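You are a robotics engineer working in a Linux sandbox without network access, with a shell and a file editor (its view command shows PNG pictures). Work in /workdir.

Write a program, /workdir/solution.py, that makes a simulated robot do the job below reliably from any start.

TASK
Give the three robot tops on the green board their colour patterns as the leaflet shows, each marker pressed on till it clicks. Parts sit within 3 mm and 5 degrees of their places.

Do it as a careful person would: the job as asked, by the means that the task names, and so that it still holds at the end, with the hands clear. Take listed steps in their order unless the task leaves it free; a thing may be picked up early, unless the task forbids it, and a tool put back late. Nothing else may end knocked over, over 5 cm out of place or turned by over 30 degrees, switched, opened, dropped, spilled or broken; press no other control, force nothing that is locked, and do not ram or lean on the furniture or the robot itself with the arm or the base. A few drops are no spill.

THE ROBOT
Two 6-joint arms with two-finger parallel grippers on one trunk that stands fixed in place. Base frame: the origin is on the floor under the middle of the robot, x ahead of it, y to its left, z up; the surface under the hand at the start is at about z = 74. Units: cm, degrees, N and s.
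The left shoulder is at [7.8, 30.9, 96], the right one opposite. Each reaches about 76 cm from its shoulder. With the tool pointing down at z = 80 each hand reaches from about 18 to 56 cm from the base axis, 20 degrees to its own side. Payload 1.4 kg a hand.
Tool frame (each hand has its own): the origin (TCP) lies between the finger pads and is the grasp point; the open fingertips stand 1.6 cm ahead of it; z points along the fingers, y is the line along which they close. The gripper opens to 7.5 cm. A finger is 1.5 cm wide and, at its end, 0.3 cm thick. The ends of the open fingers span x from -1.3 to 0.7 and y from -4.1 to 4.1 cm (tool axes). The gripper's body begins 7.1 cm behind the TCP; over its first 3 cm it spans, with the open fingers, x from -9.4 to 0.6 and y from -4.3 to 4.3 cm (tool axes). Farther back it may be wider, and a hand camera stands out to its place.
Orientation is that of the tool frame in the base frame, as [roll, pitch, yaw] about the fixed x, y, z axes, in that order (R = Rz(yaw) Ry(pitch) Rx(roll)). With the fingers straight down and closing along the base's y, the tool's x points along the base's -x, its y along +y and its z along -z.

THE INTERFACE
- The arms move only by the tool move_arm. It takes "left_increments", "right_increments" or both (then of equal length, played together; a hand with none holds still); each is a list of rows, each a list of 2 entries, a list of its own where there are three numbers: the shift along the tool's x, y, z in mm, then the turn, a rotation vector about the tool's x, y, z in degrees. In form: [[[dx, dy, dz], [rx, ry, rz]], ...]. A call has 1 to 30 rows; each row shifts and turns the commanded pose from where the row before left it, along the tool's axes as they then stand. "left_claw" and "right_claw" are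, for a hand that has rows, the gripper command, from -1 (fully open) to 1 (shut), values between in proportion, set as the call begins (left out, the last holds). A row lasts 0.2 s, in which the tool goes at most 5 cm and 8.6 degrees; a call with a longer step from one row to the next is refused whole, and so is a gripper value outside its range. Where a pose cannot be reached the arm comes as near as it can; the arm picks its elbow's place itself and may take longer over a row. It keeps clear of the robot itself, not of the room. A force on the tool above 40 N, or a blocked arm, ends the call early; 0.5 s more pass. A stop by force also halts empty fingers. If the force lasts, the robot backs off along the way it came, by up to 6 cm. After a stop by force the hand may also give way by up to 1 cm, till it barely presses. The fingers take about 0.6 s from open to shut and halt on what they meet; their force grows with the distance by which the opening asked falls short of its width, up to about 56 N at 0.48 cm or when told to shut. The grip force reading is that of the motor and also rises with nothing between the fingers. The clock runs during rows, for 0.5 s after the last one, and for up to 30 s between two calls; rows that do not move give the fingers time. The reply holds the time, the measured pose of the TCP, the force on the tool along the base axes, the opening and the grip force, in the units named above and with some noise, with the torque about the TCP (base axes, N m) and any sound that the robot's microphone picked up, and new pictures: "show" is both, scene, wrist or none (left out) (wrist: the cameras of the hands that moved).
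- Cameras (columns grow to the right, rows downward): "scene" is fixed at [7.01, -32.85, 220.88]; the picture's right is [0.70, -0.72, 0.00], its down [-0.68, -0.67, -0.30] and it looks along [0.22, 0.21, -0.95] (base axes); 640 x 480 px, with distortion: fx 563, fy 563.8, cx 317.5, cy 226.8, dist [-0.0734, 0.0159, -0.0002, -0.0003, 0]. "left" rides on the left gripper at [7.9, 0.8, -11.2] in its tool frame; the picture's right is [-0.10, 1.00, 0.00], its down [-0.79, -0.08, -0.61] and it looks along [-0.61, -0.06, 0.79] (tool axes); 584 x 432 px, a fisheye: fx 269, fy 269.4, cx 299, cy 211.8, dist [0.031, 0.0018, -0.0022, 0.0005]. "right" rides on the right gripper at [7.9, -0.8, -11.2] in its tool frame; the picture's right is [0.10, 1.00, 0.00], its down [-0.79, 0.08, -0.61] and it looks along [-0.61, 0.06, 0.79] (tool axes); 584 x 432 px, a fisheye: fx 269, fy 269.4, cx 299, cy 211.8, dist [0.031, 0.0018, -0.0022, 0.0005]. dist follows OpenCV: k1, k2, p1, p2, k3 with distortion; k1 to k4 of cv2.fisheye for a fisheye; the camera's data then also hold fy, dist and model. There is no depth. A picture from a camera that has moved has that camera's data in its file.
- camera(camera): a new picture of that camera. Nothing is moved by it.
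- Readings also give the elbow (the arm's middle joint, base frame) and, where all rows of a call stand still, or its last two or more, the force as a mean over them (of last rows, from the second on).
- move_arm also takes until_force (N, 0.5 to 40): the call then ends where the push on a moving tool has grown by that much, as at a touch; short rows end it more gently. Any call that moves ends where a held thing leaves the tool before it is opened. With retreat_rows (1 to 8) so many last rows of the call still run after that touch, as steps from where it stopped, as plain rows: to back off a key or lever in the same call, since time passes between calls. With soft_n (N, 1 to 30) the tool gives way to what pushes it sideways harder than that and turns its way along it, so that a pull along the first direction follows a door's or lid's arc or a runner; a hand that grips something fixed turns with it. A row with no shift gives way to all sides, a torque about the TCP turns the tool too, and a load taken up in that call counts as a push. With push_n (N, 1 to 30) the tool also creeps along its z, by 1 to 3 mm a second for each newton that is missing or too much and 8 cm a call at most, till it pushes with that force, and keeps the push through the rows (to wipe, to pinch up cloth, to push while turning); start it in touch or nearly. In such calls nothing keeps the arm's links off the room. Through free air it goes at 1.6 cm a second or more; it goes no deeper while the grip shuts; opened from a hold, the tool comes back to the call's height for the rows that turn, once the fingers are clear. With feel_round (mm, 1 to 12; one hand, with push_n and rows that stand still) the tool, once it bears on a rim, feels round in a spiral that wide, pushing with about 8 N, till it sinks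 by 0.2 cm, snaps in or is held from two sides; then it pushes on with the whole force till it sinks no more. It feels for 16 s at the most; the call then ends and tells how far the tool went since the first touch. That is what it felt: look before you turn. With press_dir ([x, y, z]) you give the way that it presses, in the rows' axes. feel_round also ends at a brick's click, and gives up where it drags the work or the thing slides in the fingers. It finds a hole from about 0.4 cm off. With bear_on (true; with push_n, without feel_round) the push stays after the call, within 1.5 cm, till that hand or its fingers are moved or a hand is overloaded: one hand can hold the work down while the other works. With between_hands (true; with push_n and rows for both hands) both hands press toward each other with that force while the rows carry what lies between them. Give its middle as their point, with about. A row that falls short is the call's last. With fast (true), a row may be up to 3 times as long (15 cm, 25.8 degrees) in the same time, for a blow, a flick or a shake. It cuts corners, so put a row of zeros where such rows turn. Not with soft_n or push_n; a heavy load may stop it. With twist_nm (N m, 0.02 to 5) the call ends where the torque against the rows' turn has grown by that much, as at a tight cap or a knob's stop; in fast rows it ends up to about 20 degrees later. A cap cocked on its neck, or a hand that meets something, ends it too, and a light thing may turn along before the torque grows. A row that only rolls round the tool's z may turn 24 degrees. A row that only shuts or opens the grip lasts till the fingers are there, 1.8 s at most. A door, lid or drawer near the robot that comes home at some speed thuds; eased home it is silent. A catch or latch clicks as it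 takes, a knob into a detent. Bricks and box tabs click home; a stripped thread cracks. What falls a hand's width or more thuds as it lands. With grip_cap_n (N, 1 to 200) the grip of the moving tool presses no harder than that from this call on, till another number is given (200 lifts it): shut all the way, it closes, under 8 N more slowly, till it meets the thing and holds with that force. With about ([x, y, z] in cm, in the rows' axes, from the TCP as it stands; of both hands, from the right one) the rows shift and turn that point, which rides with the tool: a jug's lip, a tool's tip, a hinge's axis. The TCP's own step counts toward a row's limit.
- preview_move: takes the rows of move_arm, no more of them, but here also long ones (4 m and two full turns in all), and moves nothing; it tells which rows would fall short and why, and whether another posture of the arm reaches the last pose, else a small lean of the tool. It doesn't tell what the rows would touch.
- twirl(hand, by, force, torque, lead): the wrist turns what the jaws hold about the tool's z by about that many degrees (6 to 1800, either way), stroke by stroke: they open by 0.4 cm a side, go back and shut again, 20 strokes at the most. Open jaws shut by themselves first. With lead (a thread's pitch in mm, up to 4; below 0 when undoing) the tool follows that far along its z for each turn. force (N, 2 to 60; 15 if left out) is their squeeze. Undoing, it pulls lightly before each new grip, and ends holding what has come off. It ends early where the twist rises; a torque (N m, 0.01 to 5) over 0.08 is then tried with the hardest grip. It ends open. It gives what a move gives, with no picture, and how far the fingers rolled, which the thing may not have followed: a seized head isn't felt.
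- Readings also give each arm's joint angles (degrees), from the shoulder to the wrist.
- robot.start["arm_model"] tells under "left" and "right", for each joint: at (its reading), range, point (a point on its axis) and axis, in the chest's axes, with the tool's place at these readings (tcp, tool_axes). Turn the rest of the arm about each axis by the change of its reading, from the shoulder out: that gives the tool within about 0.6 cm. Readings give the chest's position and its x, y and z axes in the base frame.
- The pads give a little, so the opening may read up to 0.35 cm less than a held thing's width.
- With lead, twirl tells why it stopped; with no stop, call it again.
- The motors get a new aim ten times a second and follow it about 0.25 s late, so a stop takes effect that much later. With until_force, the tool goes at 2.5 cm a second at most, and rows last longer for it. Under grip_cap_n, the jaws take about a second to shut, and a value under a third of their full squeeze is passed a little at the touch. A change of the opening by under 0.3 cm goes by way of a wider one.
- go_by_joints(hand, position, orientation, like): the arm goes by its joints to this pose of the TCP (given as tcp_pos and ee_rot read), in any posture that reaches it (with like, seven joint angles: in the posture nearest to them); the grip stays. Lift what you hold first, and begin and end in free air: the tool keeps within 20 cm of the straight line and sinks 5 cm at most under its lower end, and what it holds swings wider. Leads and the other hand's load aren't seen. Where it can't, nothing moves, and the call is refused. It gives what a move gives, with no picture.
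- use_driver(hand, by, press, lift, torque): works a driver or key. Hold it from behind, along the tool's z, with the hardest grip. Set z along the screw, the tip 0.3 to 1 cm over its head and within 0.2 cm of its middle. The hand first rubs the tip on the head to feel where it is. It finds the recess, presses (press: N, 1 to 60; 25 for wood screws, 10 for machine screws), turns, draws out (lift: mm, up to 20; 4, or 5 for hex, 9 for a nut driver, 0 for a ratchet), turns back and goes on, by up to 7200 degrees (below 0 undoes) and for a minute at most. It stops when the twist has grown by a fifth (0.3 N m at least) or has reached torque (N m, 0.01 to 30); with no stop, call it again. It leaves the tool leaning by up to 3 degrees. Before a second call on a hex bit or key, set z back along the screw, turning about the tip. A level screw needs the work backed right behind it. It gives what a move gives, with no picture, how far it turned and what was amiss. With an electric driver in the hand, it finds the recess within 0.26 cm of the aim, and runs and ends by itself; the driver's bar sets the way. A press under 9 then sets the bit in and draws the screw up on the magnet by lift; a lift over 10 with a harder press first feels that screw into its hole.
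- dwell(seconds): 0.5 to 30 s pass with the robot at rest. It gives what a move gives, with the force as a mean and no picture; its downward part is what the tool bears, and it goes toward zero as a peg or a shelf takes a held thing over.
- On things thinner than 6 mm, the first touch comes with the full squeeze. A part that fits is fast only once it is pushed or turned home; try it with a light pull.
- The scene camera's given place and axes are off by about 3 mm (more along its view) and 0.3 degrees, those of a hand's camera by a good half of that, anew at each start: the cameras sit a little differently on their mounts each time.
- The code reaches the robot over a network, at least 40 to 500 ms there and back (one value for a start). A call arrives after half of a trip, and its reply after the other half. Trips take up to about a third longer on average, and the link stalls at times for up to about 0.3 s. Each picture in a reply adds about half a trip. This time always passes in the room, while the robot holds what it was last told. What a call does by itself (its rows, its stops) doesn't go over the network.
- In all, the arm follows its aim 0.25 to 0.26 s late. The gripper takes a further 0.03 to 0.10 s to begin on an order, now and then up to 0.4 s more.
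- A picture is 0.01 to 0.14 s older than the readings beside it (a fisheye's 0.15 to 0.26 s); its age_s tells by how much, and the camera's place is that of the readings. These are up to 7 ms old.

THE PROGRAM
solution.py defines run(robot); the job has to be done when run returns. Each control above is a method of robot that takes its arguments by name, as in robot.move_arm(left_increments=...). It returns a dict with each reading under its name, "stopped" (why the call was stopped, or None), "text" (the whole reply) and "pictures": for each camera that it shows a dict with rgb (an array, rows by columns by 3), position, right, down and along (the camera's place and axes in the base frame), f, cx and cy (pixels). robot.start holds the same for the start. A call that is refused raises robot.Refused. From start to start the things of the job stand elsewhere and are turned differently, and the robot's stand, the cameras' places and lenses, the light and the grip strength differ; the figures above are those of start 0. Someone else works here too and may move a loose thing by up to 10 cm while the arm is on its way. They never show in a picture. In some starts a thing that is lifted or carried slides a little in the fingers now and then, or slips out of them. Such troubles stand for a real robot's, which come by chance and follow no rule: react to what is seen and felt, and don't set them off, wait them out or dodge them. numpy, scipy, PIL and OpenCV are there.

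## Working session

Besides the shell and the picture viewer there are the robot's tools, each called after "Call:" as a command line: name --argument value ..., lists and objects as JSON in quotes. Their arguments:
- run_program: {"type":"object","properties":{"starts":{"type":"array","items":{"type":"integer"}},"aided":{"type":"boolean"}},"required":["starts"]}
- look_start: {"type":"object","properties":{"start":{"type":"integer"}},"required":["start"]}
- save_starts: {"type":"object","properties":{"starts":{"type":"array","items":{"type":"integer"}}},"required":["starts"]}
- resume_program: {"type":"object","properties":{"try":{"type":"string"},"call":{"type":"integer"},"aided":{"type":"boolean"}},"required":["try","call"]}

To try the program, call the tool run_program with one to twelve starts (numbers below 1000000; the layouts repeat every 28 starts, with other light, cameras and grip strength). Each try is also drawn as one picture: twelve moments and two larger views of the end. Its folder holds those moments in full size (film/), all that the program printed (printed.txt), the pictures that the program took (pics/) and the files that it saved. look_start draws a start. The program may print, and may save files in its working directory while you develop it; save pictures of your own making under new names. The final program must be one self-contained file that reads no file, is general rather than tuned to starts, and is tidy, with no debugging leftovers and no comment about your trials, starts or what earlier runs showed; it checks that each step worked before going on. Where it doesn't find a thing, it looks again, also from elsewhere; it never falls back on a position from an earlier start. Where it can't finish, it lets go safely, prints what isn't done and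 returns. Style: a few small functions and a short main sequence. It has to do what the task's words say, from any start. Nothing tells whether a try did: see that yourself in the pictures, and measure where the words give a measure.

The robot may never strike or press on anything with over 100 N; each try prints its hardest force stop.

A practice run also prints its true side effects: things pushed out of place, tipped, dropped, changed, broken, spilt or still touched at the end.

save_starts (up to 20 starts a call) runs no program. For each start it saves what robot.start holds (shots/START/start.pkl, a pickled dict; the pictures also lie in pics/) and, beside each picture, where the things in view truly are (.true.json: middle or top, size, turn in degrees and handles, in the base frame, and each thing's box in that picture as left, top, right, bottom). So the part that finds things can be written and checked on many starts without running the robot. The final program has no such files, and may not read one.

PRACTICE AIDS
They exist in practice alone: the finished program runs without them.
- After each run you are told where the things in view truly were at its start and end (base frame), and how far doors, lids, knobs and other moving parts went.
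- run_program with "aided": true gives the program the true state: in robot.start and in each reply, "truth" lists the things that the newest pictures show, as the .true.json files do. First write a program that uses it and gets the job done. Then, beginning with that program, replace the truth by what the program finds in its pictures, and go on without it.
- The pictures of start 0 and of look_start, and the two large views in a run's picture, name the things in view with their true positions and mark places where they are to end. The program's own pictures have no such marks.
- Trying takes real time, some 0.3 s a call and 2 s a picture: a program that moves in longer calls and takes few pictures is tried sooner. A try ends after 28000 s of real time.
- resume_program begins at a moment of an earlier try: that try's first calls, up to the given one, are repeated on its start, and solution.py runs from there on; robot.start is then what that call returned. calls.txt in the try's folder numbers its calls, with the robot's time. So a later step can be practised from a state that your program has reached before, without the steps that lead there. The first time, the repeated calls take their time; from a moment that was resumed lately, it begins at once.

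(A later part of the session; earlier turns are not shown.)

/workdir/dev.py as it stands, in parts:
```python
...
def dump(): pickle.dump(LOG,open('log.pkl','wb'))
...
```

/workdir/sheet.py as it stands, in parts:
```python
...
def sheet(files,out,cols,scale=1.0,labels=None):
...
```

```bash
cd /workdir && cat dev.py e4.py sheet.py && ls runs runs/007* shots/0 shots/0/pics && cat shots/0/pics/000_scene.true.json | head -c 3000
```

```text
import pickle, time as _time
np.set_printoptions(precision=2,suppress=True,linewidth=170)
LOG=[]
class Spy:
    def __init__(s,robot): s._r=robot; s.start=robot.start; s.Refused=robot.Refused; LOG.append(('start',{},robot.start))
    def __getattr__(s,n):
        def f(**k):
            r=getattr(s._r,n)(**k); LOG.append((n,k,r))
            extra={a:b for a,b in r.items() if not a.startswith(('left','right','chest')) and a not in('pictures','text','truth','time_s','taken') and b is not None}
            if extra: print('   !!',len(LOG)-1,extra)
            return r
        return f
def dump(): pickle.dump(LOG,open('log.pkl','wb'))
def true_near(arm,p):
    T=arm.reply.get('truth')
    if not T: return None
    t=min(T,key=lambda t:np.linalg.norm(np.array(t['centre'])-p)); return np.array(t['centre']),t['tilt']

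CORNERS=np.array([[0.7,0,1.6],[-0.8,0,1.6]])
def hold_for(tilt,gap=0.2):
    R=attitude(0,tilt); p=R@[np.clip(tilt/30,-1,1)*0.45-0.05,0,1.6]; p[2]=(CORNERS@R.T)[:,2].min()+0.5-gap
    return R.T@p
def measure(arm,pic,colour,centre,normal,along=0.1):
    to=np.linalg.inv(arm.mount); r=RADIUS[colour]
    if not pic.outlines[colour]: return None
    rays=np.vstack(pic.outlines[colour]); x=np.r_[centre,0]; view=unit(centre-arm.mount[:3,3])
    f=lambda x,rays,e=True:pic.miss(rays,apply(to,x[:3]),to[:3,:3]@turn([0,x[3],0])@normal,r,e)
    rays=rays[rays@unit(apply(to,centre))>np.cos(1.7*r/np.linalg.norm(apply(to,centre)))]
    for e,loss in ((False,'soft_l1'),(True,'cauchy')):
        s=least_squares(lambda x:np.r_[f(x,rays,e),(x[:3]-centre)@view/along*3,x[3]/2*3],x,loss=loss,f_scale=.5); x=s.x
    return x[:3],x[3],np.mean(np.abs(s.fun)<1),len(rays)
def run(robot):
    robot=Spy(robot)
    try:
        arms=[Arm(robot,'left'),Arm(robot,'right')]
        park(arms[1])
        table=find_board(arms); arm=arms[1]
        for xy,si,off,tilt in (((37.5,-26.9),13,(0,0),10),((53.2,-42.1),10,(0.1,0),15),((45.4,-41.8),14,(0,0.2),10),((32.1,-57.7),12,(0.3,0),20),((35.6,-8.8),5,(0,-0.4),20),((36.8,-19.5),9,(-0.2,0),25),((37.5,-43.5),7,(0,0),30)):
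            m=min(table.loose,key=lambda m:np.linalg.norm(m.centre[:2]-xy)); slot=table.slots[si]
            print('====',m.colour,slot.name,off,tilt)
            yaw=np.degrees(np.arctan2(*(m.centre-arm.base)[1::-1])); R=attitude(yaw,tilt); h=hold_for(tilt); op=2*RADIUS[m.colour]+1.8
            arm.travel(pose(m.centre+[0,0,3]-R@h,R),opening=op,rest=3,look=True); table.observe(arm)
            print(' hover',arm.firm,apply(arm.tool,h)-m.centre)
            for dz in (1.2,0):
                arm.shift(pose(m.centre+[0,0,dz]-R@h,R),stride=.5,rest=3,look=True,learn=dz>0); table.observe(arm)
                print(' ',dz,arm.firm,apply(arm.tool,h)-m.centre)
            arm.play([],opening=0,rest=6,look=True); m.error=1; pic,shown=table.observe(arm)
            held=apply(np.linalg.inv(arm.tool),m.centre); normal=arm.tool[2,:3]
            print('  grip w',arm.width,'plan',h,'plane',held,'fit',measure(arm,pic,m.colour,held,normal),'free',measure(arm,pic,m.colour,held,normal,10))
            table.loose.remove(m)
            yaw=np.degrees(np.arctan2(*(slot.stud-arm.base)[1::-1])); R=attitude(yaw,tilt)
            arm.travel(pose(slot.seat+[0,0,2.5]-R@held,R),rest=3,look=True); pic,_=table.observe(arm)
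            fit=measure(arm,pic,m.colour,held,normal); print('  carry',arm.firm,fit); held=fit[0]
            aim=slot.seat+[*off,0]
            for k in range(5):
                arm.shift(pose(aim+[0,0,1.15]-R@held,R),stride=.5,rest=3,look=True,learn=True); pic,_=table.observe(arm)
                e=apply(arm.tool,held)-aim; print('  align',arm.firm,e,'tilt',arm.tool[:3,:3]@normal)
                if np.hypot(*e[:2])<0.07: break
            for dz in (0.6,0.2,-0.1,-0.4,-0.7,-1.0):
                t=arm.tool; 
                if dz>=0.2: heard=arm.shift(pose(aim+[0,0,dz]-R@held,R),stride=.3,rest=3,look=True); q0=inverse(arm.command,arm.base); qa=arm.joints_for(pose(aim+[0,0,dz]-R@held,R))
                else: heard=arm.play([q0+arm.joints_for(pose(aim+[0,0,dz]-R@held,R))-qa],rest=3,look=True)
                pic,_=table.observe(arm); F=arm.reply['right_mean force']
                fit=measure(arm,pic,m.colour,held,normal)
                print('  down',dz,arm.firm,apply(arm.tool,held)-slot.seat,'F',F,'slip',fit[0]-held,round(fit[1],1),true_near(arm,slot.seat+[0.4,0,0]))
                if 'click' in heard or F[2]>28: print(heard[-200:]); break
            arm.shift(pose(arm.tool[:3,3],R),rest=1)
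            arm.play([],opening=2*RADIUS[m.colour]+1.0,rest=3)
            arm.shift(pose(arm.tool[:3,3]+[0,0,4],R),rest=3,look=True)
            slot.filled=True; pic,_=table.observe(arm); print('  after',arm.firm,true_near(arm,slot.seat))
        park(arm)
    finally: dump()
import sys, cv2, numpy as np
def sheet(files,out,cols,scale=1.0,labels=None):
    ims=[cv2.imread(f) if isinstance(f,str) else f for f in files]
    ims=[cv2.resize(i,None,fx=scale,fy=scale,interpolation=cv2.INTER_AREA if scale<1 else cv2.INTER_CUBIC) for i in ims]
    h=max(i.shape[0] for i in ims); w=max(i.shape[1] for i in ims)
    rows=(len(ims)+cols-1)//cols
    S=np.zeros((rows*h,cols*w,3),np.uint8)
    for k,i in enumerate(ims):
        i=i.copy()
        cv2.putText(i,str(labels[k]) if labels else str(k),(5,18),0,0.55,(0,255,255),2)
        S[k//cols*h:k//cols*h+i.shape[0],k%cols*w:k%cols*w+i.shape[1]]=i
    cv2.imwrite(out,S)
if __name__=='__main__':
    sheet(sys.argv[4:],sys.argv[1],int(sys.argv[2]),float(sys.argv[3]),[f.split('/')[-1][:-4] for f in sys.argv[4:]])
runs:
002_start1
004_start0
005_start0
006_start0
007_start0

runs/007_start0:
calls.txt
film
film.png
log.pkl
pics
printed.txt
solution.py

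shots/0:
pics
start.pkl

shots/0/pics:
000_left.json
000_left.png
000_left.true.json
000_right.json
000_right.png
000_right.true.json
000_scene.json
000_scene.png
000_scene.true.json
{"time_s": 0.0, "things": [{"name": "team marker", "centre": [53.2, -42.1, 74.5], "size": [5.0, 5.0, 1.0], "yaw": -161.0, "tilt": 0, "foot_top_z": [74.0, 75.0], "box": [454, 287, 473, 306]}, {"name": "number marker", "centre": [56.9, 24.0, 74.5], "size": [4.0, 4.0, 1.0], "yaw": -93.0, "tilt": 0, "foot_top_z": [74.0, 75.0], "box": [288, 122, 302, 136]}, {"name": "number marker", "centre": [37.5, -26.9, 74.5], "size": [4.0, 4.0, 1.0], "yaw": 98.0, "tilt": 0, "foot_top_z": [74.0, 75.0], "box": [373, 291, 389, 306]}, {"name": "number marker", "centre": [59.7, 32.0, 74.5], "size": [4.0, 4.0, 1.0], "yaw": 24.0, "tilt": 0, "foot_top_z": [74.0, 75.0], "box": [276, 99, 290, 112]}, {"name": "number marker", "centre": [45.4, -41.8, 74.5], "size": [4.0, 4.0, 1.0], "yaw": -48.0, "tilt": 0, "foot_top_z": [74.0, 75.0], "box": [435, 309, 451, 325]}, {"name": "team marker", "centre": [35.6, -8.8, 74.5], "size": [5.0, 5.0, 1.0], "yaw": -75.0, "tilt": 0, "foot_top_z": [74.0, 75.0]}, {"name": "number marker", "centre": [32.1, 5.9, 74.5], "size": [4.0, 4.0, 1.0], "yaw": -42.0, "tilt": 0, "foot_top_z": [74.0, 75.0], "box": [271, 222, 286, 237]}, {"name": "number marker", "centre": [37.5, -43.5, 74.5], "size": [4.0, 4.0, 1.0], "yaw": 116.0, "tilt": 0, "foot_top_z": [74.0, 75.0], "box": [420, 335, 437, 351]}, {"name": "number marker", "centre": [62.6, 7.8, 74.5], "size": [4.0, 4.0, 1.0], "yaw": -57.0, "tilt": 0, "foot_top_z": [74.0, 75.0], "box": [343, 145, 357, 159]}, {"name": "number marker", "centre": [39.2, 33.2, 74.5], "size": [4.0, 4.0, 1.0], "yaw": -177.0, "tilt": 0, "foot_top_z": [74.0, 75.0], "box": [221,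 142, 236, 155]}, {"name": "team marker", "centre": [34.2, 16.6, 74.5], "size": [5.0, 5.0, 1.0], "yaw": 41.0, "tilt": 0, "foot_top_z": [74.0, 75.0], "box": [248, 190, 266, 207]}, {"name": "number marker", "centre": [36.8, -19.5, 74.5], "size": [4.0, 4.0, 1.0], "yaw": -27.0, "tilt": 0, "foot_top_z": [74.0, 75.0]}, {"name": "number marker", "centre": [32.1, -57.7, 74.5], "size": [4.0, 4.0, 1.0], "yaw": 1.0, "tilt": 0, "foot_top_z": [74.0, 75.0], "box": [449, 390, 465, 407]}, {"name": "number marker", "centre": [47.2, 22.2, 74.5], "size": [4.0, 4.0, 1.0], "yaw": -76.0, "tilt": 0, "foot_top_z": [74.0, 75.0], "box": [269, 147, 283, 161]}, {"name": "number marker", "centre": [66.0, -39.0, 74.5], "size": [4.0, 4.0, 1.0], "yaw": 48.0, "tilt": 0, "foot_top_z": [74.0, 75.0], "box": [478, 247, 493, 262]}]}
```

View /workdir/start0/pics/000_scene.png

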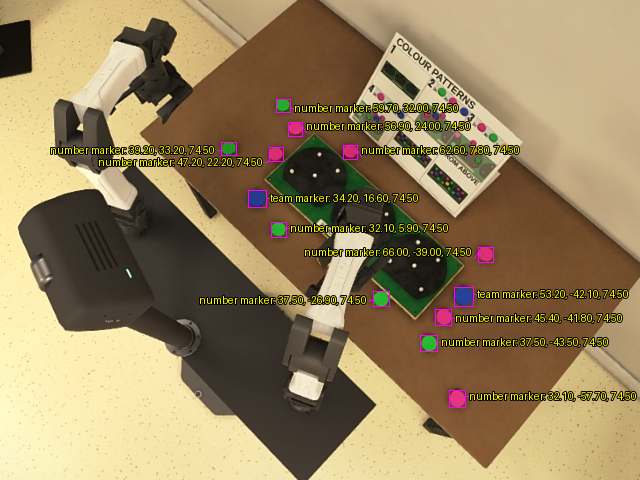

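View /workdir/runs/007_start0/film.png

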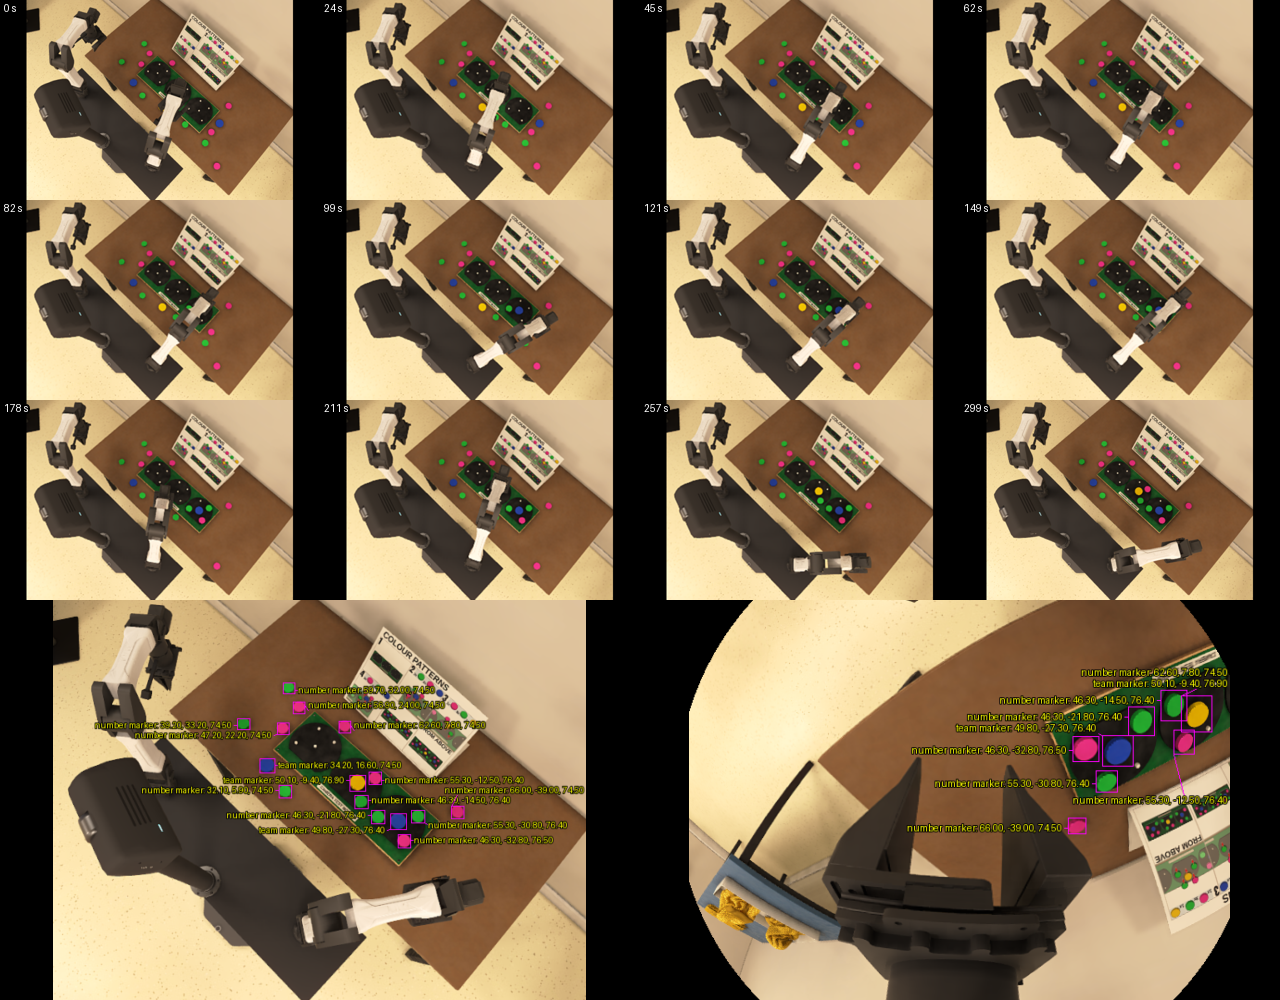

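```bash
cd /workdir && cat runs/007_start0/printed.txt | cut -c1-230 | head -150; tail -5 runs/007_start0/calls.txt | cut -c1-200
```

```text
==== green near left of the right top (0, 0) 10
 hover 14 [-0.54  0.9   2.98]
  1.2 14 [-0.5   0.26  1.07]
  0 12 [-0.03  0.04  0.03]
  grip w 3.86 plan [0.07 0.   1.41] plane [ 0.01 -0.17  1.48] fit (array([-0.1 , -0.17,  1.67]), np.float64(0.4181583135296878), np.float64(0.9844559585492227), 191) free (array([-0.11, -0.17,  1.67]), np.float64(0.372827078957742
  carry 18 (array([-0.07, -0.17,  1.62]), np.float64(0.8737814570941027), np.float64(0.9794871794871794), 193)
  align 18 [0.06 0.02 1.18] tilt [-0. -0.  1.]
  down 0.6 18 [0.09 0.04 0.65] F [0.84, -0.01, 1.95] slip [ 0.01 -0.    0.  ] -0.1 (array([ 46.2, -21.9,  77.3]), 0)
  down 0.2 18 [0.03 0.02 0.38] F [0.58, -0.49, 3.29] slip [ 0.01 -0.    0.  ] -0.1 (array([ 46.1, -21.9,  77. ]), 0)
  down -0.1 18 [0.05 0.02 0.37] F [0.83, 0.14, 5.99] slip [ 0.   -0.    0.01] 0.0 (array([ 46.1, -21.9,  77. ]), 0)
   !! 17 {'heard': 'snap'}
  down -0.4 18 [0.13 0.04 0.3 ] F [0.35, 0.03, 6.35] slip [ 0. -0.  0.] -0.0 (array([ 46.3, -21.8,  76.4]), 0)
  down -0.7 18 [ 0.21  0.06 -0.22] F [-0.04, -0.41, 7.83] slip [-0.  0.  0.] 0.1 (array([ 46.3, -21.8,  76.4]), 0)
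  down -1.0 18 [ 0.21  0.06 -0.22] F [-0.14, -0.06, 8.57] slip [-0.03  0.    0.04] 0.2 (array([ 46.3, -21.8,  76.4]), 0)
  after 20 (array([ 46.3, -21.8,  76.4]), 0)
==== blue centre of the right top (0.1, 0) 15
 hover 7 [-0.28  0.6   3.32]
  1.2 7 [0.06 0.35 1.55]
  0 6 [-0.04  0.07  0.04]
  grip w 4.89 plan [0.13 0.   1.44] plane [ 0.11 -0.17  1.48] fit (array([ 0.02, -0.17,  1.63]), np.float64(0.2329724097551075), np.float64(0.9831223628691983), 235) free (array([ 0.02, -0.17,  1.64]), np.float64(0.213019365608259
  carry 12 (array([ 0.1 , -0.17,  1.51]), np.float64(0.4374712521124505), np.float64(0.9959677419354839), 246)
  align 11 [ 0.05 -0.24  1.19] tilt [ 0. -0.  1.]
  align 11 [-0.03 -0.04  1.04] tilt [ 0. -0.  1.]
  down 0.6 11 [ 0.12 -0.03  0.77] F [-0.28, -0.34, 2.01] slip [-0.02 -0.    0.04] 0.1 (array([ 49.8, -27.4,  77.2]), 0)
  down 0.2 10 [ 0.06 -0.    0.19] F [-0.2, -0.44, 1.91] slip [-0.03 -0.    0.05] 0.1 (array([ 49.8, -27.3,  76.7]), 0)
  down -0.1 10 [0.11 0.01 0.04] F [0.47, -0.55, 2.94] slip [-0.04 -0.    0.06] 0.0 (array([ 49.8, -27.3,  76.5]), 0)
  down -0.4 10 [0.11 0.02 0.02] F [0.0, -0.5, 4.28] slip [-0.03 -0.    0.05] 0.1 (array([ 49.8, -27.3,  76.5]), 0)
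   !! 34 {'heard': 'snap'}
  down -0.7 10 [ 0.08  0.02 -0.08] F [-0.22, 0.44, 6.51] slip [-0.03 -0.    0.05] 0.1 (array([ 49.8, -27.3,  76.4]), 0)
  down -1.0 10 [ 0.08  0.02 -0.09] F [0.03, 0.28, 8.31] slip [-0.04 -0.    0.06] -0.1 (array([ 49.8, -27.3,  76.4]), 0)
  after 14 (array([ 49.8, -27.3,  76.4]), 0)
==== pink near right of the right top (0, 0.2) 10
 hover 7 [-0.2   0.79  3.  ]
  1.2 7 [-0.05  0.26  1.42]
  0 6 [ 0.15 -0.09  0.25]
  grip w 3.89 plan [0.07 0.   1.41] plane [ 0.23 -0.18  1.64] fit (array([ 0.13, -0.18,  1.81]), np.float64(-0.08200624078195418), np.float64(0.9851485148514851), 200) free (array([ 0.13, -0.18,  1.81]), np.float64(-0.108889576821
  carry 11 (array([ 0.24, -0.18,  1.64]), np.float64(-0.0449012442247871), np.float64(0.9622641509433962), 210)
  align 11 [ 0.03 -0.29  1.12] tilt [ 0.   -0.01  1.  ]
  align 10 [-0.15  0.1   1.05] tilt [ 0.01 -0.    1.  ]
  align 10 [-0.06  0.09  1.05] tilt [ 0.01 -0.01  1.  ]
  align 11 [0.16 0.03 1.2 ] tilt [ 0.01 -0.    1.  ]
  align 11 [ 0.16 -0.04  1.23] tilt [ 0.01 -0.    1.  ]
  down 0.6 11 [0.02 0.14 0.82] F [0.36, 0.04, 2.18] slip [-0. -0.  0.] 0.0 (array([ 46.2, -32.6,  77.3]), 1)
  down 0.2 9 [-0.07  0.21  0.49] F [-0.72, -0.34, 4.83] slip [-0.01 -0.    0.  ] 0.0 (array([ 46.1, -32.6,  77. ]), 1)
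  down -0.1 9 [-0.05  0.21  0.48] F [-0.79, -0.43, 6.0] slip [-0.01 -0.01  0.  ] -0.0 (array([ 46.1, -32.6,  77. ]), 1)
  down -0.4 9 [-0.05  0.22  0.49] F [-1.39, -0.84, 8.14] slip [-0.01 -0.01  0.  ] 0.0 (array([ 46.2, -32.6,  77. ]), 1)
  down -0.7 10 [-0.02  0.19  0.5 ] F [-1.63, -0.54, 9.47] slip [-0.   -0.01  0.  ] -0.1 (array([ 46.2, -32.6,  77. ]), 1)
  down -1.0 9 [-0.   0.2  0.5] F [-2.52, -0.44, 11.12] slip [-0.01 -0.01  0.  ] -0.1 (array([ 46.2, -32.6,  77. ]), 0)
  after 12 (array([ 46.3, -32.8,  76.5]), 0)
==== green far right of the right top (0.3, 0) 20
 hover 6 [-0.45  1.25  2.61]
  1.2 5 [-0.21  0.17  1.22]
  0 5 [-0.09  0.06  0.  ]
  grip w 3.85 plan [0.2  0.   1.46] plane [ 0.05 -0.17  1.55] fit (array([-0.15, -0.16,  1.88]), np.float64(1.5611026951400138), np.float64(0.989010989010989), 180) free (array([-0.16, -0.16,  1.89]), np.float64(1.541327211244619)
  carry 6 (array([-0.08, -0.16,  1.83]), np.float64(0.5779564667586987), np.float64(0.96875), 190)
  align 8 [ 0.04 -0.31  1.3 ] tilt [-0.01  0.    1.  ]
  align 8 [-0.05 -0.14  1.18] tilt [-0.01  0.    1.  ]
  align 8 [-0.01 -0.05  1.03] tilt [-0. -0.  1.]
  down 0.6 8 [ 0.24 -0.02  0.72] F [0.69, -0.43, 2.07] slip [-0.01 -0.    0.  ] 0.7 (array([ 55.3, -30.8,  77.3]), 1)
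  down 0.2 8 [ 0.28 -0.02  0.33] F [-0.21, -0.61, 2.42] slip [-0.01 -0.   -0.  ] 0.6 (array([ 55.4, -30.8,  76.9]), 1)
  down -0.1 8 [ 0.23  0.   -0.01] F [0.17, -0.86, 2.25] slip [-0.01 -0.   -0.  ] 0.6 (array([ 55.3, -30.8,  76.6]), 1)
  down -0.4 8 [ 0.23  0.01 -0.08] F [-1.4, -0.67, 3.57] slip [-0.02 -0.   -0.01] 1.1 (array([ 55.3, -30.8,  76.5]), 1)
   !! 70 {'heard': 'snap'}
  down -0.7 8 [ 0.21 -0.   -0.15] F [-2.38, -0.54, 4.19] slip [-0.03 -0.01 -0.01] 0.9 (array([ 55.3, -30.8,  76.4]), 1)
  down -1.0 7 [ 0.19 -0.01 -0.18] F [-1.03, -0.23, 6.95] slip [-0.02  0.   -0.01] 0.0 (array([ 55.3, -30.8,  76.4]), 0)
  after 9 (array([ 55.3, -30.8,  76.4]), 0)
==== yellow centre of the middle top (0, -0.4) 20
 hover 14 [ 0.09 -1.03  2.61]
  1.2 12 [ 0.15 -0.06  1.24]
  0 10 [-0.05  0.05 -0.06]
  grip w 4.86 plan [0.2  0.   1.46] plane [ 0.18 -0.18  1.39] fit (array([ 0.05, -0.17,  1.61]), np.float64(-0.21357360053692098), np.float64(0.9836734693877551), 243) free (array([ 0.05, -0.17,  1.61]), np.float64(-0.228958804762
  carry 11 (array([ 0.15, -0.16,  1.47]), np.float64(0.6856475836653195), np.float64(0.9728682170542635), 256)
  align 13 [-0.06  0.27  1.3 ] tilt [-0. -0.  1.]
  align 13 [0.02 0.14 1.1 ] tilt [-0.01 -0.    1.  ]
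  align 13 [0.13 0.02 1.38] tilt [-0. -0.  1.]
  align 14 [-0.01 -0.05  1.15] tilt [-0. -0.  1.]
  down 0.6 12 [-0.02 -0.46  0.65] F [0.12, -0.21, 1.98] slip [-0.01 -0.01  0.01] 0.3 (array([49.7, -9.5, 77.1]), 0)
  down 0.2 13 [-0.07 -0.48  0.48] F [-2.26, -1.7, 3.74] slip [-0.01 -0.01  0.  ] 0.4 (array([49.6, -9.6, 77. ]), 0)
  down -0.1 13 [ 0.24 -0.34  0.49] F [-0.37, -0.55, 3.96] slip [-0.01 -0.01  0.  ] 0.3 (array([49.9, -9.4, 77. ]), 1)
  down -0.4 12 [ 0.25 -0.33  0.49] F [-0.62, -0.93, 6.5] slip [-0.01 -0.01  0.  ] 0.4 (array([49.9, -9.4, 77. ]), 1)
  down -0.7 13 [ 0.28 -0.31  0.49] F [-1.0, -1.47, 8.04] slip [-0.01 -0.01  0.01] 0.4 (array([50. , -9.4, 77. ]), 1)
  down -1.0 12 [ 0.31 -0.3   0.49] F [-1.85, -1.74, 8.89] slip [-0.01 -0.01  0.01] 0.4 (array([50. , -9.4, 77. ]), 1)
  after 14 (array([50.1, -9.4, 76.9]), 12)
==== green near right of the middle top (-0.2, 0) 25
 hover 9 [-1.14 -0.03  2.68]
  1.2 7 [-0.17  0.02  1.14]
  0 8 [-0.26 -0.11 -0.11]
  grip w 3.86 plan [0.27 0.   1.47] plane [-0.04 -0.18  1.47] fit (array([-0.14, -0.17,  1.62]), np.float64(1.1342893367968538), np.float64(0.9672131147540983), 181) free (array([-0.14, -0.17,  1.63]), np.float64(1.073503134665550
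  carry 13 (array([-0.15, -0.17,  1.67]), np.float64(0.8181822687208672), np.float64(0.9726775956284153), 181)
  align 11 [-0.1  -0.18  1.06] tilt [-0.  0.  1.]
  align 13 [ 0.09 -0.09  1.2 ] tilt [-0.01 -0.    1.  ]
  align 12 [ 0.04 -0.08  1.09] tilt [-0.01 -0.    1.  ]
  align 12 [ 0.21 -0.    1.28] tilt [-0.01 -0.    1.  ]
  align 12 [-0.09 -0.03  1.05] tilt [-0. -0.  1.]
  down 0.6 10 [-0.26 -0.02  0.6 ] F [0.25, -0.39, 2.22] slip [ 0.01  0.01 -0.  ] -0.2 (array([ 45.7, -14.6,  77.2]), 1)
  down 0.2 10 [-0.1   0.06  0.37] F [-0.11, -0.48, 2.01] slip [ 0.03  0.01 -0.04] -0.1 (array([ 45.9, -14.5,  77. ]), 0)
  down -0.1 11 [0.01 0.1  0.37] F [-0.58, -0.41, 3.4] slip [ 0.    0.01 -0.  ] -0.0 (array([ 46. , -14.5,  77. ]), 0)
  down -0.4 10 [ 0.26  0.13 -0.08] F [0.13, -0.6, 3.35] slip [-0.01  0.02 -0.01] 0.2 (array([ 46.3, -14.5,  76.5]), 0)
  down -0.7 10 [ 0.29  0.16 -0.12] F [-0.11, -0.37, 3.61] slip [-0.    0.01 -0.01] 0.1 (array([ 46.3, -14.5,  76.5]), 0)
   !! 108 {'heard': 'snap'}
  down -1.0 9 [ 0.31  0.11 -0.23] F [0.03, -0.33, 5.25] slip [-0.01  0.   -0.01] 0.7 (array([ 46.3, -14.5,  76.4]), 0)
  after 15 (array([ 46.3, -14.5,  76.4]), 0)
==== pink far right of the middle top (0, 0) 30
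 hover 2 [0.07 2.84 2.49]
  1.2 2 [-0.18  0.46  1.19]
  0 2 [-0.12  0.08  0.05]
  grip w 3.84 plan [0.33 0.   1.47] plane [ 0.21 -0.19  1.66] fit (array([-0.02, -0.17,  2.05]), np.float64(1.2811099038227654), np.float64(0.9891304347826086), 182) free (array([-0.03, -0.17,  2.06]), np.float64(1.267186675032855
  carry 12 (array([ 0.01, -0.14,  2.07]), np.float64(2.4499650961153168), np.float64(0.9617486338797814), 181)
  align 12 [-0.24 -0.33  0.45] tilt [0.02 0.01 1.  ]
  align 11 [-0.04 -0.09  0.84] tilt [0. 0. 1.]
  align 11 [-0.01 -0.03  0.96] tilt [ 0. -0.  1.]
  down 0.6 11 [ 0.03 -0.05  0.81] F [1.13, -0.71, 2.08] slip [-0.02 -0.02 -0.01] 1.0 (array([ 55.1, -12.6,  77.4]), 1)
  down 0.2 11 [ 0.02 -0.04  0.4 ] F [-0.93, -0.8, 3.14] slip [-0.02 -0.01 -0.01] 1.1 (array([ 55.1, -12.6,  77. ]), 1)
  down -0.1 12 [ 0.03 -0.03  0.4 ] F [-1.97, -1.27, 4.18] slip [-0.02 -0.01 -0.02] 1.1 (array([ 55.1, -12.6,  77. ]), 1)
   !! 123 {'heard': 'snap'}
  down -0.4 9 [ 0.25  0.1  -0.22] F [-0.89, -0.47, 3.25] slip [-0.02 -0.01 -0.02] 1.1 (array([ 55.3, -12.5,  76.4]), 0)
  down -0.7 9 [ 0.25  0.1  -0.22] F [-1.33, -0.47, 4.94] slip [-0.02 -0.02 -0.02] 1.0 (array([ 55.3, -12.5,  76.4]), 0)
  down -1.0 9 [ 0.25  0.09 -0.22] F [-0.51, -0.56, 7.18] slip [-0.02 -0.01 -0.01] 1.0 (array([ 55.3, -12.5,  76.4]), 0)
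  after 11 (array([ 55.3, -12.5,  76.4]), 0)
125 288.9 s move_arm
126 290.4 s move_arm
127 291.8 s move_arm
128 294.1 s move_arm
129 298.9 s move_arm
```

```bash
cd /workdir && cat > an11.py <<'E'
import cv2, numpy as np, pickle, json
from sheet import sheet
sift=cv2.SIFT_create(contrastThreshold=0.02)
def load(k): 
    return cv2.resize(cv2.imread(f'shots/{k}/pics/000_scene.png'),None,fx=3,fy=3,interpolation=cv2.INTER_CUBIC)
ref=load(0)
quad=np.float32([[396,32],[523,142],[458,217],[352,119]])*3
m=np.zeros(ref.shape[:2],np.uint8); cv2.fillPoly(m,[quad.astype(int)],255)
k0,d0=sift.detectAndCompute(cv2.cvtColor(ref,cv2.COLOR_BGR2GRAY),m)
W,H=420,265
R=cv2.getPerspectiveTransform(quad,np.float32([[0,0],[W,0],[W,H],[0,H]]))
ims=[];out={}
for k in range(28):
    im=load(k); k1,d1=sift.detectAndCompute(cv2.cvtColor(im,cv2.COLOR_BGR2GRAY),None)
    ms=[a for a,b in cv2.BFMatcher().knnMatch(d0,d1,2) if a.distance<0.8*b.distance]
    Hm,inl=cv2.findHomography(np.float32([k1[a.trainIdx].pt for a in ms]),np.float32([k0[a.queryIdx].pt for a in ms]),cv2.RANSAC,4)
    ims.append(cv2.warpPerspective(im,R@Hm,(W,H)))
    out[k]=cv2.perspectiveTransform(quad[None],np.linalg.inv(Hm))[0]/3
    print(k,inl.sum(),end='; ')
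pickle.dump(out,open('tmp/leafquads.pkl','wb'))
sheet(ims,'tmp/leaf.png',4,1.0)
E
python an11.py
```

```text
0 972; 1 151; 2 270; 3 185; 4 193; 5 136; 6 279; 7 23; 8 113; 9 166; 10 185; 11 130; 12 145; 13 232; 14 117; 15 43; 16 59; 17 330; 18 201; 19 307; 20 327; 21 225; 22 95; 23 353; 24 263; 25 317; 26 82; 27 242; 
```

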